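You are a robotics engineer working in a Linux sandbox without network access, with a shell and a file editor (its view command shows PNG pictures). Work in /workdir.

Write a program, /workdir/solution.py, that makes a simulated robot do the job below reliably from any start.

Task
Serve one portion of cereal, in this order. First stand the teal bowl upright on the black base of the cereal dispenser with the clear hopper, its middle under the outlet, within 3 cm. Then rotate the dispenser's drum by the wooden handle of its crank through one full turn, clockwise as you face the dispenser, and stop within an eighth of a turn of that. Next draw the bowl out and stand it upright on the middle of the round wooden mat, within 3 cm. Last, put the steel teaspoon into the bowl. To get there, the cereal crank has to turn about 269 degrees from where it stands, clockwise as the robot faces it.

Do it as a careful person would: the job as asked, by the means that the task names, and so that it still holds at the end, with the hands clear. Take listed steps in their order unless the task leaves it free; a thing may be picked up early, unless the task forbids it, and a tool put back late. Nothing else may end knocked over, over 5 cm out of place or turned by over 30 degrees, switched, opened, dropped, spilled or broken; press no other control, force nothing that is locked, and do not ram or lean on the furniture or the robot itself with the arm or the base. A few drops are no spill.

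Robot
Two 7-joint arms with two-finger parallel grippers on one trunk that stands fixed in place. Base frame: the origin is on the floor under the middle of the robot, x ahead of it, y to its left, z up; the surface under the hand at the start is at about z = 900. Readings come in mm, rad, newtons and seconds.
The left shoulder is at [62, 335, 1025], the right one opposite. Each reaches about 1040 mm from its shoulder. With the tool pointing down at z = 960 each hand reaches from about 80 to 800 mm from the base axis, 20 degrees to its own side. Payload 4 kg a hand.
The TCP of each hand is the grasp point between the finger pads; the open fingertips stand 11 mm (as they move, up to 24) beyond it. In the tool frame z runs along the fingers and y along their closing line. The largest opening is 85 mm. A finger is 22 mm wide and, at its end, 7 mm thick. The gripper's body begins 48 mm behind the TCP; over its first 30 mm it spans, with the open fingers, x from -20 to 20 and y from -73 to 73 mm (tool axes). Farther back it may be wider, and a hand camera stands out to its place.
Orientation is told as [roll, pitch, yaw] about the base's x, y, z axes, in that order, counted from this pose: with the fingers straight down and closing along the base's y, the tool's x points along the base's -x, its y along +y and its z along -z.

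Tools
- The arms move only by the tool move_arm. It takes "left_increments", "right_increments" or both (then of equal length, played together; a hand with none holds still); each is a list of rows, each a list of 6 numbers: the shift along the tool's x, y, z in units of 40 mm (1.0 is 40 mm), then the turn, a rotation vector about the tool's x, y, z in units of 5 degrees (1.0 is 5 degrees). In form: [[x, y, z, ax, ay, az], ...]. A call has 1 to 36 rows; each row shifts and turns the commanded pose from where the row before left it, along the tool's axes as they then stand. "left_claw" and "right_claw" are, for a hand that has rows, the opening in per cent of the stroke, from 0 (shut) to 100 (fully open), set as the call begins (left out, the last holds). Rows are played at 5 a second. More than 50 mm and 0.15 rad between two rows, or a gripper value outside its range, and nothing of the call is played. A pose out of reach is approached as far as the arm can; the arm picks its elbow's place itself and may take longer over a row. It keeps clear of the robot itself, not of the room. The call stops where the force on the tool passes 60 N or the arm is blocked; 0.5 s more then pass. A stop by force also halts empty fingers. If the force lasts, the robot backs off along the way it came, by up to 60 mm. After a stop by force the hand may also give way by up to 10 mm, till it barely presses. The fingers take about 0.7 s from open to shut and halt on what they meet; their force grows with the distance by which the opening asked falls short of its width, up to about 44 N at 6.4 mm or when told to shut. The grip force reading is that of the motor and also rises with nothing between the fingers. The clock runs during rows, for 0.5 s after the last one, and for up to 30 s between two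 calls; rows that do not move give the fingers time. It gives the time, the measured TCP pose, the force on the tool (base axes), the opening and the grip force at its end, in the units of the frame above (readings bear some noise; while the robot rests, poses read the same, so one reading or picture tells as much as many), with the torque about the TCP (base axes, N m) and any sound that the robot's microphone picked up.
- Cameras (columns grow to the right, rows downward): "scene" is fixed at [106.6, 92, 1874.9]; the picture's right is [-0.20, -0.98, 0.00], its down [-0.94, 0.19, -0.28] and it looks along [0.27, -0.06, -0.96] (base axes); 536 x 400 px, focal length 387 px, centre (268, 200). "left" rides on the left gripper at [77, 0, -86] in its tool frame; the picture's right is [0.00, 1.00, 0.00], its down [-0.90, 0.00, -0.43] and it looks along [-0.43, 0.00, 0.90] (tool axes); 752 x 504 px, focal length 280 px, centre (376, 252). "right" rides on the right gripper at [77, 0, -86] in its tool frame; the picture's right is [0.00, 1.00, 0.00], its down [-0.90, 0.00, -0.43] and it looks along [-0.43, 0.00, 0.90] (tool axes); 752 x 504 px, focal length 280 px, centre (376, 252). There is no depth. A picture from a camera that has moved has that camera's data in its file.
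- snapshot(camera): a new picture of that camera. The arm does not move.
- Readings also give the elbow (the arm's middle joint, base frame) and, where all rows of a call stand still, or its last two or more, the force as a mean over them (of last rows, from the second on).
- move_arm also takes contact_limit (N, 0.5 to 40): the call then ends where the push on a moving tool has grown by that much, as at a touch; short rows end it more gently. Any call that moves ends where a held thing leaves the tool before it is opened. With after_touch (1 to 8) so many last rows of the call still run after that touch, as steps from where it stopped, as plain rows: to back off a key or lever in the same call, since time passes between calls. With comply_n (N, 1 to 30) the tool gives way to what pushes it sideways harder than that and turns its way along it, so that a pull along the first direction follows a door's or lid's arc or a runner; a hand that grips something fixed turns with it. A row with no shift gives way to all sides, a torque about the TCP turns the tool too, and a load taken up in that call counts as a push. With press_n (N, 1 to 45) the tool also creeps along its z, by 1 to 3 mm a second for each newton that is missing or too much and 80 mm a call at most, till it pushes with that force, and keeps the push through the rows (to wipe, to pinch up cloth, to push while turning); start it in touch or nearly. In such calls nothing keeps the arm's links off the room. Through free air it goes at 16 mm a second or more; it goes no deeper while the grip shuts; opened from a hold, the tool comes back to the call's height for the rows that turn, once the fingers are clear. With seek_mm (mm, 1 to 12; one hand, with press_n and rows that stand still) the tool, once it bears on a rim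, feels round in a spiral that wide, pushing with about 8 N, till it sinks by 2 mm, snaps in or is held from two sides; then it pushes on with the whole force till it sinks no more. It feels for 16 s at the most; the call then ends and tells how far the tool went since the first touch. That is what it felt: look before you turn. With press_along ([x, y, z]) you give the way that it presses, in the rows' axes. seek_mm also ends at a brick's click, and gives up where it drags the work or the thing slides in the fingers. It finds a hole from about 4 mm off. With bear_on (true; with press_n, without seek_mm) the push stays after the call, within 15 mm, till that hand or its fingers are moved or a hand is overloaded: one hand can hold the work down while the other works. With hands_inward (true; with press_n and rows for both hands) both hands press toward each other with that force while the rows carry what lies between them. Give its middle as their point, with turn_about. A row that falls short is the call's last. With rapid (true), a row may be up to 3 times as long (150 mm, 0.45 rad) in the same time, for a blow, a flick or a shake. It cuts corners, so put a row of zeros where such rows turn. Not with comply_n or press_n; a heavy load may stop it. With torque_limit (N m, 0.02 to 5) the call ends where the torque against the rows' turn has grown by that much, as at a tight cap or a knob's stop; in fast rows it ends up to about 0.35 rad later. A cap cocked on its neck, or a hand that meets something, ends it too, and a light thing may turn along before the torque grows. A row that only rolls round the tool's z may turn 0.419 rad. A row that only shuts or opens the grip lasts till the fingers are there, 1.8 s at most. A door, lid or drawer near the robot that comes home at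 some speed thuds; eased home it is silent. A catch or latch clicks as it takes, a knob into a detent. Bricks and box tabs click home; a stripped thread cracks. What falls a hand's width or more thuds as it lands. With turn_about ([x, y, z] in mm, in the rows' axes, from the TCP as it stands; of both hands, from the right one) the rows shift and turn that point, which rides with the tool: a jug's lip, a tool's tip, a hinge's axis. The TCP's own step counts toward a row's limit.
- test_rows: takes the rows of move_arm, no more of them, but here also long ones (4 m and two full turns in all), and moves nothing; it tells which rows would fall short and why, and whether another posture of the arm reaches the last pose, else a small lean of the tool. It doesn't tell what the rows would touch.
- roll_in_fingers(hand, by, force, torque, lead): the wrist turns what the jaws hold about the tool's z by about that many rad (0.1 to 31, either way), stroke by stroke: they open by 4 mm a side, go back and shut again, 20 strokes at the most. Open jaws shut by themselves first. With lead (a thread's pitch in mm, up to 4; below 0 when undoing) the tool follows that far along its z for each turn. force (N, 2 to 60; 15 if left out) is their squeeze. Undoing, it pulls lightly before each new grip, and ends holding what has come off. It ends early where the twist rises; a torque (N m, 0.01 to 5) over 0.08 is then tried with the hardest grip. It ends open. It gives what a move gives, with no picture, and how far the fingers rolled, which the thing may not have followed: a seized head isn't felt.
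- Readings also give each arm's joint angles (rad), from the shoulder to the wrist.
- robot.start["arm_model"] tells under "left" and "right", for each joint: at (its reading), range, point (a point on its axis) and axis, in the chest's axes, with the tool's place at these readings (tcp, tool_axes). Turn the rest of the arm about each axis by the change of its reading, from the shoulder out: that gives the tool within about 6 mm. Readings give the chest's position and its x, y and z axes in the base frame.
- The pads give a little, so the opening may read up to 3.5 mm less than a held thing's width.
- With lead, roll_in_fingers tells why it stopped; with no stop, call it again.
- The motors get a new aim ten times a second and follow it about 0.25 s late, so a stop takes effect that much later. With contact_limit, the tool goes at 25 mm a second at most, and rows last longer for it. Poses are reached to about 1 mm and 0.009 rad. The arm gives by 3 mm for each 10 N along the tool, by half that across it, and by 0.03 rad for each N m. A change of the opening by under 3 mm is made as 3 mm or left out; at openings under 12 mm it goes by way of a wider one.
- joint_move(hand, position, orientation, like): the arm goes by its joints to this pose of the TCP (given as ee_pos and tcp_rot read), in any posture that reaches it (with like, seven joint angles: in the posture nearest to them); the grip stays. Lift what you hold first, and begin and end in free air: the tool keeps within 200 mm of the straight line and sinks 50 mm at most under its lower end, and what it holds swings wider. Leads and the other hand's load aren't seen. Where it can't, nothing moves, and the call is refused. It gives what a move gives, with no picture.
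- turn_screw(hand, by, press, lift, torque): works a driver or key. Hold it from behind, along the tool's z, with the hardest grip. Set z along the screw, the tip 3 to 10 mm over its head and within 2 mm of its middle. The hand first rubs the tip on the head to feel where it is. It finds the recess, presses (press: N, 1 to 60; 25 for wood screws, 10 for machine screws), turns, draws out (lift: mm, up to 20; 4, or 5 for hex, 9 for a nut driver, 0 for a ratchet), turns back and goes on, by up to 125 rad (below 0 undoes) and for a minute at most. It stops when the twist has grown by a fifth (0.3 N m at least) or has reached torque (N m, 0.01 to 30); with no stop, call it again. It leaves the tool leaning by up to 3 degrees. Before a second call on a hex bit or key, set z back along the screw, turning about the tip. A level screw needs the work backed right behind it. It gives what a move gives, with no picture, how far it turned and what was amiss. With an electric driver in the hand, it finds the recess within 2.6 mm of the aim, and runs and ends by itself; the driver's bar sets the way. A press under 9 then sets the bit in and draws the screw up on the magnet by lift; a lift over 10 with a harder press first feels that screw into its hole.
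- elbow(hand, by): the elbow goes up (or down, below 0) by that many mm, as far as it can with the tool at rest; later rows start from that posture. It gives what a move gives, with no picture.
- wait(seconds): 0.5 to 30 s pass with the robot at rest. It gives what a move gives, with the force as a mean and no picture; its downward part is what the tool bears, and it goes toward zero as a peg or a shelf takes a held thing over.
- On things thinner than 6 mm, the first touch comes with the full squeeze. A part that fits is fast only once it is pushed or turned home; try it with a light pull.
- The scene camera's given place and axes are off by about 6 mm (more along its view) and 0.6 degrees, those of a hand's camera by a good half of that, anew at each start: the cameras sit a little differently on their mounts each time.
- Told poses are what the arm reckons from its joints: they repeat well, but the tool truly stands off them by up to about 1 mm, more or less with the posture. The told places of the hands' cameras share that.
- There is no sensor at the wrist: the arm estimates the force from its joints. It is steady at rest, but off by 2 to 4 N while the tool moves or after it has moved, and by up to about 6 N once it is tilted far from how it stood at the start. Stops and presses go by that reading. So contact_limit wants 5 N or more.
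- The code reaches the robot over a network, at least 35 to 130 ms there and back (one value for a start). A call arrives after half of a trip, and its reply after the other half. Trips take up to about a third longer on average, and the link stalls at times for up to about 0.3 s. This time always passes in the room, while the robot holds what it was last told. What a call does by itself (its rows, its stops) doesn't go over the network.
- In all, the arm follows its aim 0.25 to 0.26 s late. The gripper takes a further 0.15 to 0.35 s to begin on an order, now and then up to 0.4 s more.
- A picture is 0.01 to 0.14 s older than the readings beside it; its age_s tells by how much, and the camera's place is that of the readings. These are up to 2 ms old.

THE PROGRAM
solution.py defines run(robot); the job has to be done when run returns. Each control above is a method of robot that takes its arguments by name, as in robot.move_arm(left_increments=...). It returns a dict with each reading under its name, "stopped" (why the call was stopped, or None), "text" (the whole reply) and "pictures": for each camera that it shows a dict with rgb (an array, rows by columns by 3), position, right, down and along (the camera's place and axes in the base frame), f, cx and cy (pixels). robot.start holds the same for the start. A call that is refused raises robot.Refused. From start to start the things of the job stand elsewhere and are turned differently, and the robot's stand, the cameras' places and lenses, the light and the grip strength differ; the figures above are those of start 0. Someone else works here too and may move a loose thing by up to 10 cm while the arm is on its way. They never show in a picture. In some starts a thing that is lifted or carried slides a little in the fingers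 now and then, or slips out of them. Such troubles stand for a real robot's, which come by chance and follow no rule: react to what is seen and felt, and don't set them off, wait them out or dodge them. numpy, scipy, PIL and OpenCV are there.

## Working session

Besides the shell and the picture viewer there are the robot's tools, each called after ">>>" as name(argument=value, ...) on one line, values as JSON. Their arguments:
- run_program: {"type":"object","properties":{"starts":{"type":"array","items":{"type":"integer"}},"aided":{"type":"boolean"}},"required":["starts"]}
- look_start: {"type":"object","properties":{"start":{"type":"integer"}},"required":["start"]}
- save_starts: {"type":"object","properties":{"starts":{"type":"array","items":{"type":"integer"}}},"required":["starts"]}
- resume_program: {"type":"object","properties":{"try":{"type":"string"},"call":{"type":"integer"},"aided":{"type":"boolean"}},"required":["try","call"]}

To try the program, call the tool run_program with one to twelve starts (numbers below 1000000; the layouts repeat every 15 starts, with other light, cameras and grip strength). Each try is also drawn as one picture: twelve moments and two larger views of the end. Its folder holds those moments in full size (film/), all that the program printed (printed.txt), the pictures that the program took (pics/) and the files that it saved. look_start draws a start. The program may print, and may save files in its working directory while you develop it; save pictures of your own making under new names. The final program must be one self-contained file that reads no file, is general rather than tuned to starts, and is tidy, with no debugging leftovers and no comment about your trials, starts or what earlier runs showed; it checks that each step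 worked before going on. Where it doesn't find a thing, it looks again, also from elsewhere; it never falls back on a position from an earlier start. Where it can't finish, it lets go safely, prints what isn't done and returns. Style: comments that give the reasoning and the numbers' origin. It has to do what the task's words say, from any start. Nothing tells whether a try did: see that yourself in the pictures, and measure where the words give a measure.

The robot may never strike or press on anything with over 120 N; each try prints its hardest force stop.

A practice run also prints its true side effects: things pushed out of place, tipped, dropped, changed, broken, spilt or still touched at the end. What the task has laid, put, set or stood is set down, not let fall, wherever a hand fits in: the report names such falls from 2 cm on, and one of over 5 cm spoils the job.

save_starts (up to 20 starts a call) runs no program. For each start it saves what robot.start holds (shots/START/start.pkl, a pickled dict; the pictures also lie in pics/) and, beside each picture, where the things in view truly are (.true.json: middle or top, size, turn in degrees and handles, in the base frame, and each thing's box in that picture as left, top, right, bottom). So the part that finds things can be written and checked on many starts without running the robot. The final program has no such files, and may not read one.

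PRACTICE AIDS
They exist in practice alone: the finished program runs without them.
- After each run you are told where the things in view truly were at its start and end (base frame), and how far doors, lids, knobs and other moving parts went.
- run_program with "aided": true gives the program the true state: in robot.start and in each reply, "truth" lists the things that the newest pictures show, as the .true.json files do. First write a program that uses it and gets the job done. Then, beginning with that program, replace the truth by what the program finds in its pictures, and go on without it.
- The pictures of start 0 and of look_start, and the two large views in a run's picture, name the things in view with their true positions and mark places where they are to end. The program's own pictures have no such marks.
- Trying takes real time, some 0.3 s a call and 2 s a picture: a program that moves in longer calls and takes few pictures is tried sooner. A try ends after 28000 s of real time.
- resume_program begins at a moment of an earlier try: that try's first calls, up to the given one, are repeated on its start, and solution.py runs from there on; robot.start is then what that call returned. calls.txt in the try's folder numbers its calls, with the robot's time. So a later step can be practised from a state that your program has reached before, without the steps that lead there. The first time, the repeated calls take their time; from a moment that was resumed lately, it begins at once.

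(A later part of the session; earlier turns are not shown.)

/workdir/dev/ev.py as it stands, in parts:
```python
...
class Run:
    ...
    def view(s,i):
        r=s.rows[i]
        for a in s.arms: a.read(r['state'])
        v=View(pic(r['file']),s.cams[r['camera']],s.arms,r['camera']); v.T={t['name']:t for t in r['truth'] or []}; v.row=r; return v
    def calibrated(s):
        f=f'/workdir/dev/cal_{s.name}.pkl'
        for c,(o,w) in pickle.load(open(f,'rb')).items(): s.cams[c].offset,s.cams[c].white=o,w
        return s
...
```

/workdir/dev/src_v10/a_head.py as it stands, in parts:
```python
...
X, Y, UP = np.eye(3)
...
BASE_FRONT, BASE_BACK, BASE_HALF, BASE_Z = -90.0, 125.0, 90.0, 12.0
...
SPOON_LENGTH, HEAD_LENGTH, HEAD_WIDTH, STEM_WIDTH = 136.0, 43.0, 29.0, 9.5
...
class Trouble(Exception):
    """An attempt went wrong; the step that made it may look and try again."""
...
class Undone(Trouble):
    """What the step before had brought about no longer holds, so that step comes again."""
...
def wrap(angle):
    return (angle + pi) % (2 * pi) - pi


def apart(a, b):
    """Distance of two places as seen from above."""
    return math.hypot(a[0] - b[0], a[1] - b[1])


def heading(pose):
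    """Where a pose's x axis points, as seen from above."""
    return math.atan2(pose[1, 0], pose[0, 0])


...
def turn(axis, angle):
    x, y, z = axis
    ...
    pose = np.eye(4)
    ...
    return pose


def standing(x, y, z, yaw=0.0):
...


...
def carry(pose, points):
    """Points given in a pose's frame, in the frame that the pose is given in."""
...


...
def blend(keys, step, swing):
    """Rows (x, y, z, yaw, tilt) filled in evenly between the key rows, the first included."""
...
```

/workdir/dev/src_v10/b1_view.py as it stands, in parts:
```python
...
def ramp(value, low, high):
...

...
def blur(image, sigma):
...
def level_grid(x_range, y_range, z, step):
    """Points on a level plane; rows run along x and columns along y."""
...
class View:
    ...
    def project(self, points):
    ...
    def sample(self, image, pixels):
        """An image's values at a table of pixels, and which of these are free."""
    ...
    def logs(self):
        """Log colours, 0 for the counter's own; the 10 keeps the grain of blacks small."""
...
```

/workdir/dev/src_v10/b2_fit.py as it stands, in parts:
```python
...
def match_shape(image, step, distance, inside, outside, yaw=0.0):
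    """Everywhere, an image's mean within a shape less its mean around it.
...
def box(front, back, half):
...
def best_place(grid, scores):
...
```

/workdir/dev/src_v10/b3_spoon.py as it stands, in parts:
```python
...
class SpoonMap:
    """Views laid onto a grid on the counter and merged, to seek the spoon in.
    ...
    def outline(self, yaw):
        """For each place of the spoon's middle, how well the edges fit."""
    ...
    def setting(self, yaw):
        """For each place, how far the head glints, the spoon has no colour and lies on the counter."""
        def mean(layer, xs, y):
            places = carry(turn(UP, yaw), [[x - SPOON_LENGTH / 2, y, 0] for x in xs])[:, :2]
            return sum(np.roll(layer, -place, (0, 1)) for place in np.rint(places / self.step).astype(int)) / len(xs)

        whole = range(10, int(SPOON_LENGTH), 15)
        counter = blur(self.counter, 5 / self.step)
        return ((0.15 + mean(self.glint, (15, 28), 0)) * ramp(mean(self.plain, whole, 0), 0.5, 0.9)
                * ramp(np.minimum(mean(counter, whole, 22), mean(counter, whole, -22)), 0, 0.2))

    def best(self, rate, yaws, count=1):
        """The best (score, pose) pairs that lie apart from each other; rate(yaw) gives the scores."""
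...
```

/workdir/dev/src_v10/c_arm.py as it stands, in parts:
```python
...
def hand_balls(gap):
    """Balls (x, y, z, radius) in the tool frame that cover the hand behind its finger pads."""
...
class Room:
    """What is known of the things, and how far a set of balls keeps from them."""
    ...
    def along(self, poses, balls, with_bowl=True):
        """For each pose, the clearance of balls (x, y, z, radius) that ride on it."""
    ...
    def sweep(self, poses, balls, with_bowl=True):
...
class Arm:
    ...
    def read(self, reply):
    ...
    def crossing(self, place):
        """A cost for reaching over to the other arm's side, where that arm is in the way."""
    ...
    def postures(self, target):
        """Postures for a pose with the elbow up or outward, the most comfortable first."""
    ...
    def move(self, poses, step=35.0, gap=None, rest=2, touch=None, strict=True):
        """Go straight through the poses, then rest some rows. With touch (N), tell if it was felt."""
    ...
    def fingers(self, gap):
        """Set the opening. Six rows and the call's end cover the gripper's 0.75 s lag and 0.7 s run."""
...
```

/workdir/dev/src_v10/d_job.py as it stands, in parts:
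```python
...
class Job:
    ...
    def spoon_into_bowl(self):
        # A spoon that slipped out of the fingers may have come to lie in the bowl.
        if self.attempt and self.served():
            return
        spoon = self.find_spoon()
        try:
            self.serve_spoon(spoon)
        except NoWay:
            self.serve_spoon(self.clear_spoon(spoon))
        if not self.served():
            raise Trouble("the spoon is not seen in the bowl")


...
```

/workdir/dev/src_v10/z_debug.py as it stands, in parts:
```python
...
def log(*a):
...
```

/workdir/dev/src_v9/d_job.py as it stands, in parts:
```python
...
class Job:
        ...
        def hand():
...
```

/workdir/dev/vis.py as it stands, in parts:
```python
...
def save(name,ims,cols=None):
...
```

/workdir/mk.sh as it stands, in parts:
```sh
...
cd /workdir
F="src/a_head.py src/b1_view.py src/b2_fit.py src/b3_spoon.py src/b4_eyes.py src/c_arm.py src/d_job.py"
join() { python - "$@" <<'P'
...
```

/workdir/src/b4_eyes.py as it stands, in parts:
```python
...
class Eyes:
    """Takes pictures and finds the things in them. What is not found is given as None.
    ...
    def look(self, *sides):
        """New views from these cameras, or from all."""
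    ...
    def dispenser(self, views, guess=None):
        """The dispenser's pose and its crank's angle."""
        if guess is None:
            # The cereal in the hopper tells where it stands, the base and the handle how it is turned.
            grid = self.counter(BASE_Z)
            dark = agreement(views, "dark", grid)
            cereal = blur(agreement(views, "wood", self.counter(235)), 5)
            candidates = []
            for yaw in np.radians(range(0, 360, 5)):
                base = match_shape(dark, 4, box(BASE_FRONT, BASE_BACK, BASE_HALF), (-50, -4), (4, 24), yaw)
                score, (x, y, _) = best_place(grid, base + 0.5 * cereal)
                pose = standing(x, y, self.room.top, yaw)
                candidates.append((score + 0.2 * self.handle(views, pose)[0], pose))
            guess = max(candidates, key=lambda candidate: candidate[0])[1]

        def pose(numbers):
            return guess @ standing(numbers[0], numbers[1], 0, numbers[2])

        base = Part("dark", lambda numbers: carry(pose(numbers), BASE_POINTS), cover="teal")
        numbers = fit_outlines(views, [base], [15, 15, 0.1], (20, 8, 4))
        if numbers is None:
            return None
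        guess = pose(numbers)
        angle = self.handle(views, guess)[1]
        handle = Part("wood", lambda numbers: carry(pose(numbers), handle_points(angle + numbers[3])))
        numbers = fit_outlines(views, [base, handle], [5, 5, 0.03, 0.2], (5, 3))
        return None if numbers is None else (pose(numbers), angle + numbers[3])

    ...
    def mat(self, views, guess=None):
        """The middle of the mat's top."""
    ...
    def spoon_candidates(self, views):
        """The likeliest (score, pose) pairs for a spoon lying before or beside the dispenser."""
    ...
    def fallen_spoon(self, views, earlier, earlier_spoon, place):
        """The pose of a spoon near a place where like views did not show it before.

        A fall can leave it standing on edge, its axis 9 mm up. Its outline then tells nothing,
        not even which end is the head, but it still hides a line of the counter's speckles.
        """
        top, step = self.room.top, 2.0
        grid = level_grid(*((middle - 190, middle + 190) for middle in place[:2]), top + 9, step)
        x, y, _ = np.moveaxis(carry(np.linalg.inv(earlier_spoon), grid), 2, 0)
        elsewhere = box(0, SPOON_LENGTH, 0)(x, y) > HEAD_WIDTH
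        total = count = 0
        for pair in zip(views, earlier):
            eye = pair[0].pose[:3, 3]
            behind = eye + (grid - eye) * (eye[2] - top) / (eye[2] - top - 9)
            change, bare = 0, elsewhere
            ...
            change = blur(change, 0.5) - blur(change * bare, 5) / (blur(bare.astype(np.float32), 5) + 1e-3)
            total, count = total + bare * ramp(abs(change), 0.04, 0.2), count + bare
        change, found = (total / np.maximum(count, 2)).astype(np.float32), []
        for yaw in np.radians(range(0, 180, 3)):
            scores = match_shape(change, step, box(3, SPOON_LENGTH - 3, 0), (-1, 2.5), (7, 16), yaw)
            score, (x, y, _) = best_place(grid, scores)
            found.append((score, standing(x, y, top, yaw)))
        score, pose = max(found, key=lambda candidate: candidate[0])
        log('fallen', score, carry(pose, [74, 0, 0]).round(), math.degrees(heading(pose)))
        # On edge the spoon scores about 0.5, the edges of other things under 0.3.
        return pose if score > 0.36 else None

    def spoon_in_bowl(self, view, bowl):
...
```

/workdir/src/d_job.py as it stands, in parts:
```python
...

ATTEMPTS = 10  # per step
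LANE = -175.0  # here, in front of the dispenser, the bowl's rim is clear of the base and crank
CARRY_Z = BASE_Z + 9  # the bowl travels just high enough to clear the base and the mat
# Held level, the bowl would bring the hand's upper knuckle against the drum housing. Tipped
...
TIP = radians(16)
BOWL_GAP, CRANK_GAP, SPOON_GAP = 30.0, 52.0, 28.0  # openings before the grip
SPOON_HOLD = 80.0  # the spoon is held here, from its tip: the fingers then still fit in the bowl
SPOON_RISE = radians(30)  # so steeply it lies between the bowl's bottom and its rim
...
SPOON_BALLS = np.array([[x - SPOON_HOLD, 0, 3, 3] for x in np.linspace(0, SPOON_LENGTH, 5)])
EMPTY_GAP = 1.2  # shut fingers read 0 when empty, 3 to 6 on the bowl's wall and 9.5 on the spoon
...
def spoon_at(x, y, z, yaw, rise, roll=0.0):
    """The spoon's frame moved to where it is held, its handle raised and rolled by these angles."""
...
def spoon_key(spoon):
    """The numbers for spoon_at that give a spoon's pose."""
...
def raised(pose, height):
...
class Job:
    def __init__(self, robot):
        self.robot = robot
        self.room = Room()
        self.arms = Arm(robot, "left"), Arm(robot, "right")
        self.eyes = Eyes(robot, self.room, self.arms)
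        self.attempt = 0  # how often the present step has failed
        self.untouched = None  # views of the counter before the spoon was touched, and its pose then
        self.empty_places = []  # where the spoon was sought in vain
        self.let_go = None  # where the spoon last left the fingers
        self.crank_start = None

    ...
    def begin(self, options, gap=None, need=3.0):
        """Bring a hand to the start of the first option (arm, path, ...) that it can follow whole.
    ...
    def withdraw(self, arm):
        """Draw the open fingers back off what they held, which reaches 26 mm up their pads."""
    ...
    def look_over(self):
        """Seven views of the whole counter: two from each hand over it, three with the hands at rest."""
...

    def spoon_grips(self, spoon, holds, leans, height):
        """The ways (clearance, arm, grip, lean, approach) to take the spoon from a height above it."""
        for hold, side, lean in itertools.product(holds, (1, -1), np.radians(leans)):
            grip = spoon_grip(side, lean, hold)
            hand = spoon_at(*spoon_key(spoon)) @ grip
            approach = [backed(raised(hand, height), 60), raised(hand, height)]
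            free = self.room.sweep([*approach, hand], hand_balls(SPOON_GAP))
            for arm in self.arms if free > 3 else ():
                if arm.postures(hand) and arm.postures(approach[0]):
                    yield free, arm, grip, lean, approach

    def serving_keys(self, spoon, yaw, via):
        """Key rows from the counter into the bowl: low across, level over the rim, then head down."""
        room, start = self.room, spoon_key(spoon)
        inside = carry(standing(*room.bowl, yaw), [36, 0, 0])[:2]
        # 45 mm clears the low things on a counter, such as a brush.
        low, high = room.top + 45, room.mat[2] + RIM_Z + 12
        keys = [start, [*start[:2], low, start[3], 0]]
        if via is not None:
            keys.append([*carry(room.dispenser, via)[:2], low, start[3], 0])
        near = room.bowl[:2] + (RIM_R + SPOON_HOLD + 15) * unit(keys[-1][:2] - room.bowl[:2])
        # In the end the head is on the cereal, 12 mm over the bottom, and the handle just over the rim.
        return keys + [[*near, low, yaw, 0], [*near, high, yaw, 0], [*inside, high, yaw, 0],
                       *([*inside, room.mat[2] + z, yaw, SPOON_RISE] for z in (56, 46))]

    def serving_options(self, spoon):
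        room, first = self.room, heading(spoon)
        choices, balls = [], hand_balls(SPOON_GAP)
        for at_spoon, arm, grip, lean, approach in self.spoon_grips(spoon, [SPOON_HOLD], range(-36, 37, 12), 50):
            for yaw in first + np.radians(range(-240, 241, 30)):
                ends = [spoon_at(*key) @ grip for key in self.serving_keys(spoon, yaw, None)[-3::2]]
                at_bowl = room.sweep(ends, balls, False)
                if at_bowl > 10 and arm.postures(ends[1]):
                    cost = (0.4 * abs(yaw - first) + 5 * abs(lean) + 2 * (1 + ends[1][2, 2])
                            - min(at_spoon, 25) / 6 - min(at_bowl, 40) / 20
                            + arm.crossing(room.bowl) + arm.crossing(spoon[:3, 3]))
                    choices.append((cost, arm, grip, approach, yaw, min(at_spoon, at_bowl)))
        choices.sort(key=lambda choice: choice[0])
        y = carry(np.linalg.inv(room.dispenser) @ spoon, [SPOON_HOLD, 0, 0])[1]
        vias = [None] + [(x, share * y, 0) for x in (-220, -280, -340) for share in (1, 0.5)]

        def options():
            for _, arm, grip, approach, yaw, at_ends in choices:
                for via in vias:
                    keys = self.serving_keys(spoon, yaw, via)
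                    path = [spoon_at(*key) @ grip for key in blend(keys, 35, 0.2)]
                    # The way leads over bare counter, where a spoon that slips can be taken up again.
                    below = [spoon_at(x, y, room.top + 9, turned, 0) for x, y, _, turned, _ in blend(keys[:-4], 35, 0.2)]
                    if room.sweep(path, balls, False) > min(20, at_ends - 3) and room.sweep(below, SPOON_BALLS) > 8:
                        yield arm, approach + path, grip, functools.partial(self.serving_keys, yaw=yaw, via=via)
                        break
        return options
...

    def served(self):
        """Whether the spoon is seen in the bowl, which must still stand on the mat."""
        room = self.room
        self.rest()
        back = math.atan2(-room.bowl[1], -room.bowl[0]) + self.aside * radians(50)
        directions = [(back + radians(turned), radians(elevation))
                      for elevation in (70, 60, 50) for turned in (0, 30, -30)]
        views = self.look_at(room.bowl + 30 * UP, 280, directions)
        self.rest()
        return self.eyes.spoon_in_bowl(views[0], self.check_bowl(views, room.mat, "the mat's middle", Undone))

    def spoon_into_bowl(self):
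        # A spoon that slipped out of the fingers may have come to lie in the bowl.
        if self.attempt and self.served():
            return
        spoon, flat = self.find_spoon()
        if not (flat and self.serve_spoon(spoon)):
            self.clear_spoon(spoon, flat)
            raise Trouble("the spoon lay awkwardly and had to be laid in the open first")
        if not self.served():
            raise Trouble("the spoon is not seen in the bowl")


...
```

```bash
cd /workdir/dev; cat data.py | head -40; cat > t_cand.py <<'E'
from ev import *
ims=[]
for n in sys.argv[1:]:
    r=Run(n).calibrated(); idx=[i for i,x in enumerate(r.rows) if 'find_spoon' in x['who'] or 'look_over' in x['who']]
    # groups of 7
    groups=[idx[k:k+7] for k in range(0,len(idx),7)]
    groups=[g for g in groups if g[0]>20]
    if not groups: continue
    views=[r.view(i) for i in groups[0]]
    room=Room(); t=r.T.get('spot under the cereal dispenser'); room.dispenser=standing(*t['top'][:2],900,radians(t['yaw']+90))
    e=Eyes(None,room,[]); T={}
    for v in views: T.update(v.T)
    print(n[-2:],end=' ')
    for score,pose in e.spoon_candidates(views)[:3]:
        pts=carry(pose,np.array([[[x,0,4] for x in range(10,130,6)]]))
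        acc=[];
        for v in views:
            l,f=v.sample(blur(v.logs(),.7),v.project(pts)); acc+= [l[f]]
        l=np.vstack(acc); true=apart(carry(pose,[74,0,0]),T['teaspoon']['centre'])<15
        print('| %s %.2f'%('T' if true else 'f',score),carry(np.linalg.inv(room.dispenser)@pose,[74,0,0])[:2].round(),'%3.0f'%math.degrees(heading(np.linalg.inv(room.dispenser)@pose)),'%.2f %.2f %.2f'%(np.median(l[:,0]-l[:,1]),np.median(l[:,1]-l[:,2]),np.median(l.mean(1))),end=' ')
        if score>.8 and not true:
            g=carry(pose,level_grid((-40,180),(-60,60),4,1)); ims+=[np.hstack([v.sample(v.rgb,v.project(g))[0] for v in views[2:]])]
    print()
save('m',ims[:8],2)
E
python t_cand.py $(cd ../runs; ls -d 013_* 014_*)
```

```text
"""Load a run's pictures with their truth and robot state."""
import json,glob,os,numpy as np,cv2
def pic(path):
    d=json.load(open(path[:-4]+'.json')); d['rgb']=cv2.imread(path)[:,:,::-1].copy(); return d
def run_views(run):
    files=sorted(glob.glob(f'/workdir/runs/{run}/pics/*.png'),key=lambda p:(int(os.path.basename(p).split('_')[0]),p))
    rows=[json.loads(l) for l in open(f'/workdir/runs/{run}/views.jsonl')]
    files=[f for f in files if not os.path.basename(f).startswith('000')]
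    for f,r in zip(files,rows):
        assert r['camera'] in f,(f,r['camera']); r['file']=f
    return rows[:len(files)]
60 | T 1.37 [-136. -181.]   5 -0.02 -0.02 0.21 | f 0.69 [-242. -195.] -170 -0.00 0.01 0.33 | f 0.62 [-355. -487.] 125 0.00 0.01 0.29 
62 | T 1.21 [-318.  240.] -135 -0.02 -0.02 0.22 | f 0.59 [-273. -481.]  60 0.00 0.03 0.33 | f 0.51 [-327.  309.] 120 -0.02 -0.01 0.26 
63 | T 1.20 [-268.  104.] -20 -0.03 -0.02 0.27 | f 0.79 [-365.  145.] 155 -0.02 0.00 0.29 | f 0.59 [-170.  463.] 175 0.00 0.00 0.01 
65 | T 1.18 [-325.  265.] -125 -0.01 -0.02 0.21 | f 0.73 [-169.  438.] -100 -0.03 -0.08 -0.40 | f 0.66 [-247.  335.]  30 -0.00 0.00 0.10 
66 | T 1.06 [-170. -262.] -105 0.00 0.01 -0.15 | f 0.74 [-163. -158.]  95 0.00 0.01 0.04 | f 0.67 [-258. -438.]  20 0.00 0.02 -0.05 
68 | T 1.05 [-218. -108.] 165 0.00 0.02 0.24 | f 0.69 [-305. -509.] 120 -0.06 0.01 0.06 | f 0.62 [-149.  -70.]  80 0.00 0.02 0.20 
72 | T 1.04 [-245.  102.]  85 -0.02 -0.02 0.45 | f 0.46 [-245.   -4.] -85 -0.01 0.01 0.34 | f 0.45 [-247. -456.]  40 -0.00 0.01 0.23 
74 | T 1.45 [-256.   36.]  15 -0.01 -0.01 0.21 | f 0.58 [-314.  -38.] -90 -0.01 0.01 0.37 | f 0.51 [-318.  478.] -75 -0.01 0.00 0.34 
75 | T 1.26 [-236. -172.]   0 0.00 0.01 0.04 | f 0.79 [-311. -514.] 140 -0.01 0.01 0.01 | f 0.73 [-319. -125.] 115 -0.01 -0.00 0.39 
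76 | T 1.47 [-226.  -98.] 180 -0.00 -0.01 0.10 | f 0.99 [-133.  410.] -95 -0.03 -0.07 -0.35 | f 0.77 [-202. -452.]  90 -0.02 0.03 -0.28 
78 | T 1.00 [-156. -154.] -20 -0.01 -0.01 0.20 | f 0.75 [-235. -183.] -125 -0.00 0.02 0.40 | f 0.63 [-158.  464.] 180 0.01 -0.00 -0.11 
79 | T 1.00 [ -29. -167.] -25 -0.03 -0.02 0.09 | f 0.57 [-85. -88.]  95 -0.03 -0.05 -0.14 | f 0.55 [-118. -158.] -160 0.00 0.00 0.29 
82 | T 1.00 [-329.  -60.] -100 0.00 0.02 0.20 | f 0.87 [-304. -543.] -175 -0.02 0.03 0.32 | f 0.83 [-383. -314.] -85 0.03 0.01 0.53 
84 | T 1.00 [-212. -235.] -175 0.00 0.03 0.07 | f 0.78 [-249. -481.] 120 0.01 0.02 0.39 | f 0.56 [-126. -276.] -45 0.02 0.02 0.21 
85 | T 1.15 [-175. -163.] -145 -0.00 0.00 0.22 | f 0.66 [-105.  -89.]  60 -0.00 -0.00 0.15 | f 0.42 [-137.  473.] 145 -0.01 -0.01 0.04 
86 | T 1.22 [-338.  -20.]  90 0.00 0.02 0.06 | f 0.73 [-315. -125.] -65 -0.00 0.02 0.29 | f 0.56 [-17. 216.] -85 0.02 -0.02 0.10 
```

View /workdir/pics/m.png

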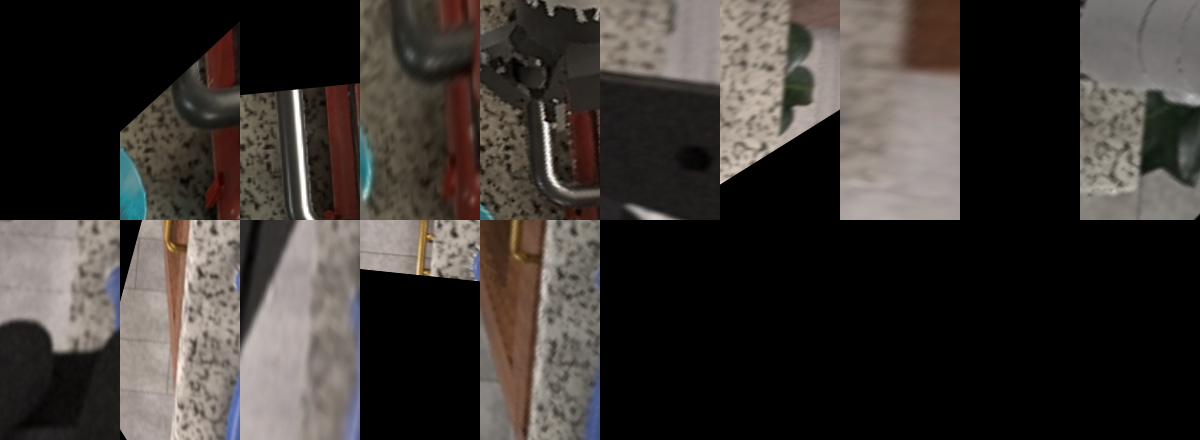

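```bash
cd /workdir/dev; cat > t_cand2.py <<'E'
from ev import *
for n in sys.argv[1:]:
    r=Run(n).calibrated(); idx=[i for i,x in enumerate(r.rows) if 'look_over' in x['who']]
    groups=[g for g in [idx[k:k+7] for k in range(0,len(idx),7)] if g[0]>20]
    views=[r.view(i) for i in groups[0]]
    t=r.T.get('spot under the cereal dispenser'); D=standing(*t['top'][:2],900,radians(t['yaw']+90)); T={}
    for v in views: T.update(v.T)
    chart=SpoonMap(views,D,(-500,180),(-560,520),2.0); C=blur(chart.counter,2.5)
    print(n[-2:],end=' ')
    for score,pose in chart.best(lambda yaw: chart.outline(yaw)*chart.setting(yaw),np.radians(range(0,360,5)),3):
        L=np.linalg.inv(D)@pose
        def m(y):
            p=carry(L,[[x,y,0] for x in range(10,136,15)]); i=np.rint((p[:,:2]-[-500,-560])/2).astype(int); i=np.clip(i,0,np.array(C.shape)-1); return C[i[:,0],i[:,1]].mean()
        true=apart(carry(pose,[74,0,0]),T['teaspoon']['centre'])<15
        print('| %s %.2f'%('T' if true else 'f',score),'%4.0f %4.0f'%tuple(carry(L,[74,0,0])[:2]),'%.2f %.2f'%(min(m(22),m(-22)),min(m(34),m(-34))),end=' ')
    print()
E
python t_cand2.py $(cd ../runs; ls -d 013_* 014_*)
```

```text
60 | T 1.37 -136 -181 0.29 0.36 | f 0.69 -242 -195 0.49 0.52 | f 0.62 -355 -487 0.18 0.02 
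62 | T 1.21 -318  240 0.51 0.54 | f 0.59 -273 -481 0.37 0.37 | f 0.51 -327  309 0.23 0.12 
63 | T 1.20 -268  104 0.37 0.33 | f 0.79 -365  145 0.34 0.14 | f 0.59 -170  463 0.28 0.33 
65 | T 1.18 -325  265 0.52 0.57 | f 0.73 -169  438 0.20 0.09 | f 0.66 -247  335 0.32 0.29 
66 | T 1.06 -170 -262 0.46 0.57 | f 0.74 -163 -158 0.37 0.45 | f 0.67 -258 -438 0.19 0.09 
68 | T 1.05 -218 -108 0.42 0.52 | f 0.69 -305 -509 0.04 0.00 | f 0.62 -149  -70 0.42 0.41 
72 | T 1.04 -245  102 0.31 0.37 | f 0.46 -245   -4 0.30 0.31 | f 0.45 -247 -456 0.22 0.24 
74 | T 1.45 -256   36 0.60 0.45 | f 0.58 -314  -38 0.42 0.44 | f 0.51 -318  478 0.38 0.34 
75 | T 1.26 -236 -172 0.51 0.53 | f 0.79 -311 -514 0.20 0.10 | f 0.73 -319 -125 0.47 0.54 
76 | T 1.47 -226  -98 0.52 0.53 | f 0.99 -133  410 0.20 0.06 | f 0.77 -202 -452 0.36 0.37 
78 | T 1.00 -156 -154 0.24 0.31 | f 0.75 -235 -183 0.34 0.33 | f 0.63 -158  464 0.21 0.22 
79 | T 1.00  -29 -167 0.35 0.36 | f 0.57  -85  -88 0.21 0.27 | f 0.55 -118 -158 0.21 0.26 
82 | T 1.00 -329  -60 0.49 0.49 | f 0.87 -304 -543 -0.06 -0.07 | f 0.83 -383 -314 0.19 -0.08 
84 | T 1.00 -212 -235 0.41 0.40 | f 0.78 -249 -481 0.34 0.15 | f 0.56 -126 -276 0.30 0.42 
85 | T 1.15 -175 -163 0.42 0.39 | f 0.66 -105  -89 0.33 0.29 | f 0.42 -137  473 0.18 0.19 
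86 | T 1.22 -338  -20 0.41 0.50 | f 0.73 -315 -125 0.40 0.48 | f 0.56  -17  216 0.20 0.24 
```

```bash
cd /workdir/dev; cat > t_cand3.py <<'E'
from ev import *
def setting(self,yaw,off,floor,hi):
    def mean(layer, xs, y):
        places = carry(turn(UP, yaw), [[x - SPOON_LENGTH / 2, y, 0] for x in xs]) / self.step
        return sum(cv2.warpAffine(layer, np.array([[1, 0, -c], [0, 1, -r]]), layer.shape[::-1],flags=cv2.INTER_NEAREST) for r, c, _ in places) / len(xs)
    whole = range(10, int(SPOON_LENGTH), 15)
    counter = blur(self.counter, 5 / self.step)
    base=(0.15 + mean(self.glint, (15, 28), 0)) * ramp(mean(self.plain, whole, 0), 0.5, 0.9)
    sides=[ramp(mean(counter, whole, y),0,hi) for y in (off,-off)]
    return base*np.maximum(*sides)*(floor+(1-floor)*np.minimum(*sides))
for n in sys.argv[1:]:
    r=Run(n).calibrated(); idx=[i for i,x in enumerate(r.rows) if 'look_over' in x['who']]
    groups=[g for g in [idx[k:k+7] for k in range(0,len(idx),7)] if g[0]>20 and len(g)==7]; last=None
    for g in groups:
        views=[r.view(i) for i in g]
        t=r.T.get('spot under the cereal dispenser'); D=standing(*t['top'][:2],900,radians(t['yaw']+90)); T={}
        for v in views: T.update(v.T)
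        if 'teaspoon' not in T or T['teaspoon']['centre'][2]<890: continue
        c=T['teaspoon']['centre']
        if last is not None and apart(c,last)<5: continue
        last=c
        chart=SpoonMap(views,D,(-500,180),(-560,520),2.0); yaws=np.radians(range(0,360,5)); O={y:chart.outline(y) for y in yaws}
        print(n[-2:],'z%.0f d%3.0f'%(c[2],apart(c,T['cereal bowl']['centre'])),end=' ')
        for f in (lambda y:chart.setting(y),lambda y:setting(chart,y,30,0,.25),lambda y:setting(chart,y,30,.35,.25),lambda y:setting(chart,y,30,.5,.3)):
            B=chart.best(lambda y:O[y]*f(y),yaws,8)
            tr=[s for s,p in B if apart(carry(p,[74,0,0]),c)<20]; fa=[s for s,p in B if apart(carry(p,[74,0,0]),c)>=20]
            print('| %.2f %.2f'%(max(tr,default=0),max(fa)),end=' ')
        print(flush=True)
E
(python t_cand3.py $(cd ../runs; ls -d 013_*) > /tmp/a.txt &  python t_cand3.py $(cd ../runs; ls -d 014_*) > /tmp/b.txt; wait); cat /tmp/a.txt /tmp/b.txt
```

```text
60 z903 d468 | 1.37 0.69 | 1.37 0.69 | 1.37 0.69 | 1.37 0.69 
60 z903 d146 | 1.22 0.67 | 1.22 0.67 | 1.22 0.67 | 1.22 0.67 
60 z903 d129 | 1.53 0.68 | 1.53 0.60 | 1.53 0.60 | 1.53 0.60 
60 z903 d167 | 1.14 0.75 | 1.14 0.65 | 1.14 0.65 | 1.14 0.65 
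60 z903 d158 | 1.36 0.83 | 1.36 0.81 | 1.36 0.87 | 1.36 0.83 
60 z909 d 94 | 0.00 0.64 | 0.00 0.64 | 0.00 0.67 | 0.00 0.63 
62 z903 d156 | 1.21 0.59 | 1.21 0.59 | 1.21 0.59 | 1.21 0.59 
62 z903 d134 | 1.11 0.65 | 1.11 0.65 | 1.11 0.65 | 1.11 0.65 
62 z903 d270 | 1.27 0.65 | 1.27 0.61 | 1.27 0.61 | 1.27 0.61 
62 z902 d107 | 1.49 0.65 | 1.49 0.56 | 1.49 0.56 | 1.49 0.56 
62 z902 d274 | 1.10 0.64 | 1.10 0.64 | 1.10 0.64 | 1.10 0.64 
63 z903 d149 | 1.20 0.79 | 1.20 0.77 | 1.20 0.77 | 1.20 0.72 
63 z903 d131 | 1.06 0.70 | 1.06 0.70 | 1.06 0.70 | 0.98 0.69 
63 z918 d 73 | 0.56 0.57 | 0.56 0.57 | 0.57 0.57 | 0.00 0.57 
63 z903 d334 | 1.45 0.64 | 1.45 0.64 | 1.45 0.64 | 1.45 0.64 
65 z903 d155 | 1.18 0.73 | 1.18 0.68 | 1.18 0.75 | 1.18 0.73 
65 z903 d111 | 1.32 0.65 | 1.32 0.55 | 1.32 0.58 | 1.32 0.55 
66 z903 d424 | 1.06 0.74 | 1.06 0.74 | 1.06 0.74 | 1.06 0.74 
66 z903 d156 | 0.95 0.65 | 0.95 0.65 | 0.95 0.65 | 0.95 0.65 
66 z903 d133 | 0.91 0.54 | 0.91 0.49 | 0.91 0.49 | 0.91 0.52 
66 z903 d156 | 1.08 0.66 | 1.08 0.57 | 1.08 0.57 | 1.08 0.57 
66 z903 d111 | 1.31 0.54 | 1.31 0.54 | 1.31 0.54 | 1.31 0.55 
66 z902 d124 | 1.37 0.55 | 1.37 0.55 | 1.37 0.55 | 1.37 0.56 
68 z903 d460 | 1.05 0.69 | 1.05 0.62 | 1.05 0.62 | 1.05 0.62 
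68 z903 d138 | 1.43 0.65 | 1.43 0.65 | 1.43 0.65 | 1.43 0.65 
68 z903 d130 | 1.18 0.66 | 1.18 0.64 | 1.18 0.75 | 1.18 0.79 
68 z909 d 90 | 0.00 0.78 | 0.00 0.55 | 0.00 0.55 | 0.00 0.62 
68 z909 d255 | 0.00 0.74 | 0.36 0.46 | 0.00 0.57 | 0.00 0.64 
72 z903 d165 | 1.04 0.46 | 1.04 0.46 | 1.04 0.46 | 1.04 0.46 
72 z902 d150 | 1.30 0.75 | 1.30 0.75 | 1.30 0.75 | 1.27 0.72 
72 z909 d151 | 0.00 0.50 | 0.00 0.44 | 0.00 0.46 | 0.00 0.41 
74 z903 d300 | 1.45 0.58 | 1.45 0.58 | 1.45 0.58 | 1.45 0.58 
74 z903 d146 | 1.29 0.70 | 1.29 0.70 | 1.29 0.70 | 1.29 0.70 
74 z903 d126 | 1.02 0.66 | 1.02 0.66 | 1.02 0.66 | 0.98 0.66 
74 z903 d127 | 1.00 0.62 | 1.00 0.62 | 1.00 0.62 | 0.99 0.61 
74 z909 d107 | 0.00 0.53 | 0.00 0.50 | 0.00 0.55 | 0.00 0.49 
75 z903 d425 | 1.26 0.79 | 1.26 0.76 | 1.26 0.76 | 1.26 0.73 
75 z903 d260 | 1.32 0.82 | 1.32 0.71 | 1.32 0.71 | 1.32 0.68 
75 z903 d244 | 1.37 0.66 | 1.37 0.66 | 1.37 0.66 | 1.37 0.66 
75 z903 d219 | 0.98 0.71 | 0.98 0.71 | 0.98 0.71 | 0.98 0.71 
75 z912 d 52 | 0.00 0.72 | 0.00 0.72 | 0.00 0.72 | 0.00 0.68 
76 z903 d364 | 1.47 0.99 | 1.47 0.77 | 1.47 0.77 | 1.47 0.77 
76 z903 d100 | 0.71 0.91 | 0.70 0.79 | 0.79 0.79 | 0.77 0.77 
76 z903 d155 | 1.71 1.01 | 1.71 0.84 | 1.71 0.85 | 1.71 0.84 
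78 z903 d410 | 1.00 0.75 | 1.00 0.75 | 1.00 0.75 | 1.00 0.75 
78 z903 d 96 | 0.00 0.60 | 0.00 0.55 | 0.00 0.55 | 0.00 0.55 
78 z903 d227 | 1.24 0.71 | 1.24 0.71 | 1.24 0.71 | 1.24 0.71 
78 z903 d 97 | 0.42 0.63 | 0.35 0.63 | 0.46 0.63 | 0.48 0.63 
78 z903 d178 | 1.34 0.67 | 1.34 0.67 | 1.34 0.67 | 1.34 0.67 
79 z903 d484 | 1.00 0.57 | 1.00 0.57 | 1.00 0.57 | 1.00 0.56 
79 z902 d125 | 1.55 0.62 | 1.55 0.44 | 1.55 0.55 | 1.55 0.55 
79 z903 d149 | 1.25 0.59 | 1.25 0.59 | 1.25 0.59 | 1.25 0.59 
82 z903 d482 | 1.00 0.87 | 1.00 0.74 | 1.00 0.74 | 1.00 0.74 
82 z921 d 82 | 0.51 1.05 | 0.51 0.80 | 0.51 0.80 | 0.48 0.80 
82 z902 d246 | 1.38 0.96 | 1.38 0.89 | 1.38 0.89 | 1.38 0.89 
84 z903 d543 | 1.00 0.78 | 1.00 0.73 | 1.00 0.74 | 1.00 0.68 
84 z902 d114 | 1.22 0.95 | 1.22 0.80 | 1.22 0.85 | 1.22 0.81 
85 z903 d523 | 1.15 0.66 | 1.15 0.66 | 1.15 0.66 | 1.15 0.66 
85 z903 d107 | 1.33 0.82 | 1.33 0.82 | 1.33 0.82 | 1.32 0.82 
85 z903 d260 | 0.90 0.71 | 0.90 0.71 | 0.90 0.71 | 0.90 0.71 
85 z903 d257 | 0.92 0.79 | 0.92 0.79 | 0.92 0.79 | 0.92 0.77 
85 z903 d132 | 1.73 0.87 | 1.73 0.87 | 1.73 0.87 | 1.73 0.87 
86 z903 d302 | 1.22 0.73 | 1.22 0.73 | 1.22 0.73 | 1.22 0.73 
```

```bash
cd /workdir; mkdir -p dev/src_v11; cp src/* dev/src_v11/; python - <<'E'
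import re
def sub(f,a,b):
    s=open(f).read(); assert s.count(a)==1,(f,a,s.count(a)); open(f,'w').write(s.replace(a,b))
f='src/b3_spoon.py'
sub(f,'''            places = carry(turn(UP, yaw), [[x - SPOON_LENGTH / 2, y, 0] for x in xs])[:, :2]
            return sum(np.roll(layer, -place, (0, 1)) for place in np.rint(places / self.step).astype(int)) / len(xs)
''','''            places = carry(turn(UP, yaw), [[x - SPOON_LENGTH / 2, y, 0] for x in xs]) / self.step
            return sum(cv2.warpAffine(layer, np.array([[1, 0, -column], [0, 1, -row]]), layer.shape[::-1],
                                      flags=cv2.INTER_NEAREST) for row, column, _ in places) / len(xs)
''')
sub(f,'''        return ((0.15 + mean(self.glint, (15, 28), 0)) * ramp(mean(self.plain, whole, 0), 0.5, 0.9)
                * ramp(np.minimum(mean(counter, whole, 22), mean(counter, whole, -22)), 0, 0.2))
''','''        # Counter on one side only is more often the counter's edge than a spoon beside something.
        sides = [ramp(mean(counter, whole, y), 0, 0.25) for y in (30, -30)]
        return ((0.15 + mean(self.glint, (15, 28), 0)) * ramp(mean(self.plain, whole, 0), 0.5, 0.9)
                * np.maximum(*sides) * (0.35 + 0.65 * np.minimum(*sides)))
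''')
f='src/b4_eyes.py'
sub(f,'''            for yaw in np.radians(range(0, 360, 5)):
                base = match_shape(dark, 4, box(BASE_FRONT, BASE_BACK, BASE_HALF), (-50, -4), (4, 24), yaw)
                score, (x, y, _) = best_place(grid, base + 0.5 * cereal)
''','''            for yaw in np.radians(range(-100, 101, 5)):  # it faces the robot's side of the counter
                base = match_shape(dark, 4, box(BASE_FRONT, BASE_BACK, BASE_HALF), (-10, 0), (0, 10), yaw)
                score, (x, y, _) = best_place(grid, base + 0.3 * cereal)
''')
sub(f,'''        # On edge the spoon scores about 0.5, the edges of other things under 0.3.
        return pose if score > 0.36 else None
''','''        # On edge or propped up the spoon scores 0.3 to 0.55, the edges of other things under 0.28.
        return pose if score > 0.28 else None
''')
sub(f,'''        A fall can leave it standing on edge, its axis 9 mm up. Its outline then tells nothing,
        not even which end is the head, but it still hides a line of the counter's speckles.
''','''        A fall can leave it standing on edge, its axis 9 mm up. Its outline then tells nothing,
        but it still hides a line of the counter's speckles. Which end is the head doesn't show;
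        as it is carried head first, the end nearer the bowl is taken for it.
''')
sub(f,'''        log('fallen', score,''','''        turned = pose @ standing(SPOON_LENGTH, 0, 0, pi)
        pose = min(pose, turned, key=lambda pose: apart(pose[:3, 3], self.room.bowl))
        log('fallen', score,''')

f='src/d_job.py'
sub(f,'ATTEMPTS = 10  # per step','ATTEMPTS = 14  # per step')
sub(f,'''BOWL_GAP, CRANK_GAP, SPOON_GAP = 30.0, 52.0, 28.0  # openings before the grip
''','''# Openings before the grip; the last is for a fallen spoon, which may be met at its head.
BOWL_GAP, CRANK_GAP, SPOON_GAP, CLEARING_GAP = 30.0, 52.0, 28.0, HEAD_WIDTH + 10
''')
sub(f,'''        self.empty_places = []  # where the spoon was sought in vain
''','''        self.tried_places = []  # where a hand has already gone for the spoon
''')
sub(f,'''    def spoon_grips(self, spoon, holds, leans, height):''','''    def spoon_grips(self, spoon, holds, leans, height, gap):''')
sub(f,'''free = self.room.sweep([*approach, hand], hand_balls(SPOON_GAP))''','''free = self.room.sweep([*approach, hand], hand_balls(gap))''')
s=open(f).read()
a=s.index('    def serving_keys('); b=s.index('    def served(self):')
s=s[:a]+'''    def serving_keys(self, spoon, yaw, via):
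        """Key rows from the counter into the bowl: low across, head first over the rim, then head down."""
        room, start = self.room, spoon_key(spoon)
        inside, near = carry(standing(*room.bowl, yaw), [[36, 0, 0], [RIM_R + SPOON_HOLD + 15, 0, 0]])[:, :2]
        # 45 mm clears the low things on a counter, such as a brush.
        low, high = room.top + 45, room.mat[2] + RIM_Z + 12
        keys = [start, [*start[:2], low, start[3], 0]]
        if via is not None:
            keys.append([*carry(room.dispenser, via)[:2], low, start[3], 0])
        # In the end the head is on the cereal, 12 mm over the bottom, and the handle just over the rim.
        return keys + [[*near, low, yaw, 0], [*near, high, yaw, 0], [*inside, high, yaw, 0],
                       *([*inside, room.mat[2] + z, yaw, SPOON_RISE] for z in (56, 46))]

    def serving_options(self, spoon):
        room, first = self.room, heading(spoon)
        # It comes from the bare counter before the dispenser, away from the counter's edge.
        x, y, _ = carry(room.dispenser, [OPEN_COUNTER, 0, 0]) - room.bowl
        inland = wrap(math.atan2(y, x) - first)
        turns = [(off, inland + off + laps) for off in np.radians([0, 15, -15, 30, -30, 55, -55])
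                 for laps in (0, -2 * pi, 2 * pi) if abs(inland + off + laps) < radians(250)]
        choices, balls = [], hand_balls(SPOON_GAP)
        grips = self.spoon_grips(spoon, [SPOON_HOLD], range(-36, 37, 12), 50, SPOON_GAP)
        for (at_spoon, arm, grip, lean, approach), (off, turned) in itertools.product(grips, turns):
            ends = [spoon_at(*key) @ grip for key in self.serving_keys(spoon, first + turned, None)[-3::2]]
            at_bowl = room.sweep(ends, balls, False)
            if at_bowl > 10 and arm.postures(ends[1]):
                cost = (2.5 * abs(off) + 0.25 * abs(turned) + 5 * abs(lean) + 2 * (1 + ends[1][2, 2])
                        - min(at_spoon, 25) / 6 - min(at_bowl, 40) / 20
                        + arm.crossing(room.bowl) + arm.crossing(spoon[:3, 3]))
                choices.append((cost, arm, grip, approach, first + turned, min(at_spoon, at_bowl)))
        choices.sort(key=lambda choice: choice[0])
        y = carry(np.linalg.inv(room.dispenser) @ spoon, [SPOON_HOLD, 0, 0])[1]
        vias = [None] + [(OPEN_COUNTER - x, share * y, 0) for x in (0, 50, 100) for share in (1, 0.5)]

        def options():
            for _, arm, grip, approach, yaw, at_ends in choices:
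                for via in vias:
                    keys = self.serving_keys(spoon, yaw, via)
                    path = [spoon_at(*key) @ grip for key in blend(keys, 35, 0.2)]
                    # The way leads over bare counter, where a spoon that slips can be taken up again.
                    below = [spoon_at(x, y, room.top + 9, turned, 0)
                             for x, y, _, turned, _ in blend(keys[:-4], 35, 0.2)]
                    if room.sweep(path, balls, False) > min(20, at_ends - 3) and room.sweep(below, SPOON_BALLS) > 8:
                        yield arm, approach + path, grip, functools.partial(self.serving_keys, yaw=yaw, via=via)
                        break
        return options

    def clearing_options(self, spoon):
        """Ways to take a spoon that lies awkwardly and lay it in the open."""
        room, start, balls = self.room, np.append(spoon_key(spoon), 0), hand_balls(CLEARING_GAP)
        ways = []
        for x, y in itertools.product((10, -40, -80), (-100, -50, 0, 50, 100)):
            end = np.array([*carry(room.dispenser, [OPEN_COUNTER + x, y, 0]), *start[3:]])
            free = room.along([raised(spoon_at(*key), 50) for key in np.linspace(start, end, 12)], SPOON_BALLS)
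            # Let go at a roll of 35 degrees, it falls flat even if it stood on edge. The lower
            # fingertip then opens 11 mm downward.
            for roll in np.radians([35, -35]):
                keys = [start, start + [0, 0, 15, 0, 0, 0], *(end + [0, 0, z, 0, 0, rolled] for z, rolled in (
                    (16, 0), (16, roll), (12, roll)))]
                ways.append((free.mean() + free[-1] - apart(start, end) / 20, keys))
        ways.sort(key=lambda way: -way[0])
        grips = self.spoon_grips(spoon, (85, 115, 55, 25), (0, 20, -20, 40, -40, 55, -55), 50, CLEARING_GAP)
        grips = sorted(grips, key=lambda grip: 3 * abs(grip[3]) - min(grip[0], 25) / 6 + grip[1].crossing(start))

        def options():
            for at_spoon, arm, grip, _, approach in grips:
                paths = ((keys, [spoon_at(*key) @ grip for key in blend(keys, 25, 0.2)]) for _, keys in ways[:12])
                yield from itertools.islice(((arm, approach + path, grip, keys) for keys, path in paths
                                             if room.sweep(path, balls) > min(8, at_spoon - 2)), 2)
        return options

    def fell_near(self, spoon):
        """Whether the spoon may have come to this pose from where it last left the fingers."""
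        return self.let_go is not None and apart(spoon_key(spoon), self.let_go) < 200

    def find_spoon(self):
        """The spoon's likeliest pose, and whether it lies flat."""
        def merit(score, pose):
            # It counts for less where a hand has been before, or far from where it was let go.
            doubts = sum(apart(pose[:3, 3], place) < 30 for place in self.tried_places)
            return score * 0.6 ** (doubts + (self.let_go is not None and not self.fell_near(pose)))

        views = self.look_over()
        # A flat spoon scores 0.9 to 1.7, chance patterns up to 0.85; a close look will tell.
        candidates = [(merit(score, pose), pose, True) for score, pose in self.eyes.spoon_candidates(views)
                      if score > 0.45]
        if self.let_go is not None:
            fallen = self.eyes.fallen_spoon(views, *self.untouched, self.let_go)
            candidates += [] if fallen is None else [(merit(0.9, fallen), fallen, False)]
        log('candidates', *[(round(float(score), 2), carry(pose, [74, 0, 0])[:2].round().tolist(), flat) for score, pose, flat in sorted(candidates, key=lambda c: -c[0])[:3]])
        if not candidates:
            raise Trouble("the spoon is nowhere to be seen")
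        _, spoon, flat = max(candidates, key=lambda candidate: candidate[0])
        if self.let_go is None:
            self.untouched = views, spoon
        self.tried_places.append(spoon[:3, 3])
        return spoon, flat

    def aim_at_spoon(self, arm, planned, grip):
        """Look at the spoon from afar and from close by; returns its pose."""
        spoon, views = planned, []
        for close in (False, True):
            if close:
                arm.move([raised(spoon_at(*spoon_key(spoon)) @ grip, 50)], step=25)
            views += self.eyes.look(arm.side)
            spoon = self.eyes.spoon(views, spoon)
            if spoon is None or apart(spoon[:3, 3], planned[:3, 3]) > 20:
                raise Trouble("the spoon is not where it was seen")
        return spoon

    def grasp_spoon(self, arm, hand, width):
        if arm.move([raised(hand, 8)], step=15, touch=10):
            raise Trouble("the fingers met something above the spoon")
        arm.move([raised(hand, -7)], step=1.5, rest=0, touch=5)
        log('touch', arm.pose[2, 3] - hand[2, 3])
        # The handle is only 2 to 3 mm thick, so the fingertips must stay down on the counter as they
        # shut. The arm's give turns 1.2 mm into about 4 N.
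        arm.move([raised(arm.pose, -1.2)], rest=1)
        arm.fingers(0)
        if not EMPTY_GAP < arm.gap < width + 4:
            raise Trouble("the fingers did not shut on the spoon")

    def move_spoon(self, arm, grip, keys, width):
        """Take the spoon, at most so wide there, at the first key row and lay it down at the last."""
        passed, pause = [], max(1, len(keys) - 5)  # it looks at the bowl before it goes over the rim

        def go(keys, step, swing, touch=None):
            poses = [spoon_at(*key) @ grip for key in blend(keys, step, swing)]
            passed.extend(poses)
            arm.move(poses, touch=touch)

        try:
            self.grasp_spoon(arm, spoon_at(*keys[0]) @ grip, width)
            go(keys[:2], 8, 0.1)
            go(keys[1:pause + 1], 25, 0.12)
            bowl = self.eyes.bowl(self.eyes.look())
            if bowl is not None and apart(bowl[:3, 3], self.room.bowl) > 25:
                raise Undone("the bowl has been moved from the mat")
            go(keys[pause:-1], 34, 0.1)
            go(keys[-2:], 3, 0.1, touch=6)
        except Trouble:
            if passed and arm.gap > EMPTY_GAP:  # still held: lay it back the way it came
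                nearest = np.argmin([np.linalg.norm(pose - arm.pose) for pose in passed])
                arm.move(passed[nearest::-1], touch=10)
            raise
        finally:
            if passed:
                self.let_go = arm.pose[:3, 3]
            arm.fingers(max(width, arm.gap) + 10)
            self.withdraw(arm)

    def serve_spoon(self, planned):
        """Put the spoon into the bowl; False if no arm can do that from where it lies."""
        try:
            arm, _, grip, keys = self.begin(self.serving_options(planned), SPOON_GAP)
        except NoWay:
            return False
        self.move_spoon(arm, grip, keys(self.aim_at_spoon(arm, planned, grip)), STEM_WIDTH)
        return True

    def clear_spoon(self, spoon):
        arm, _, grip, keys = self.begin(self.clearing_options(spoon), CLEARING_GAP)
        # Where it fell the bowl may hide it from close by. Elsewhere it must prove to be the spoon.
        if not self.fell_near(spoon):
            self.aim_at_spoon(arm, spoon, grip)
        self.move_spoon(arm, grip, keys, HEAD_WIDTH)

'''+s[b:]
open(f,'w').write(s)
sub(f,'self.clear_spoon(spoon, flat)','self.clear_spoon(spoon)')
sub(f,'''CARRY_Z = BASE_Z + 9''','''OPEN_COUNTER = -210.0  # before the dispenser the counter is bare: the bowl comes and goes there
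CARRY_Z = BASE_Z + 9''')
E
./mk.sh dev; cat dev/t_edge.py | head -50
```

```text
import sys; A=sys.argv[1:]; sys.argv=sys.argv[:1]
exec(open('/workdir/dev/fake.py').read())
for n in map(int,A):
    f=Fake(n); f.bowl=f.mat.copy(); out=''
    for rad in (88,105):
      for az in range(-120,121,40):
        f=Fake(n); f.bowl=f.mat.copy(); j=Job(Spy(f)); r=j.room; r.dispenser,r.crock,r.press,r.crank,r.bowl,r.mat=f.disp,f.crock,f.press,f.crank,f.bowl,f.mat
        j.rest()
        a=heading(f.disp)-pi/2+radians(az); sp=standing(*f.mat[:2],900,a)@shift(rad,0,0)@turn(UP,pi/2)@shift(-68,0,0)
        if r.sweep([raised(sp@shift(80,0,0),20)],SPOON_BALLS,False)<3: out+=' --'; continue
        t=time.time()
        try: o=j.begin(j.clearing_options(sp,(68,108,28)),SPOON_GAP); out+=' %2d'%(time.time()-t)
        except NoWay: out+=' NO'
      out+=' |'
    print(n,out,flush=True)
```

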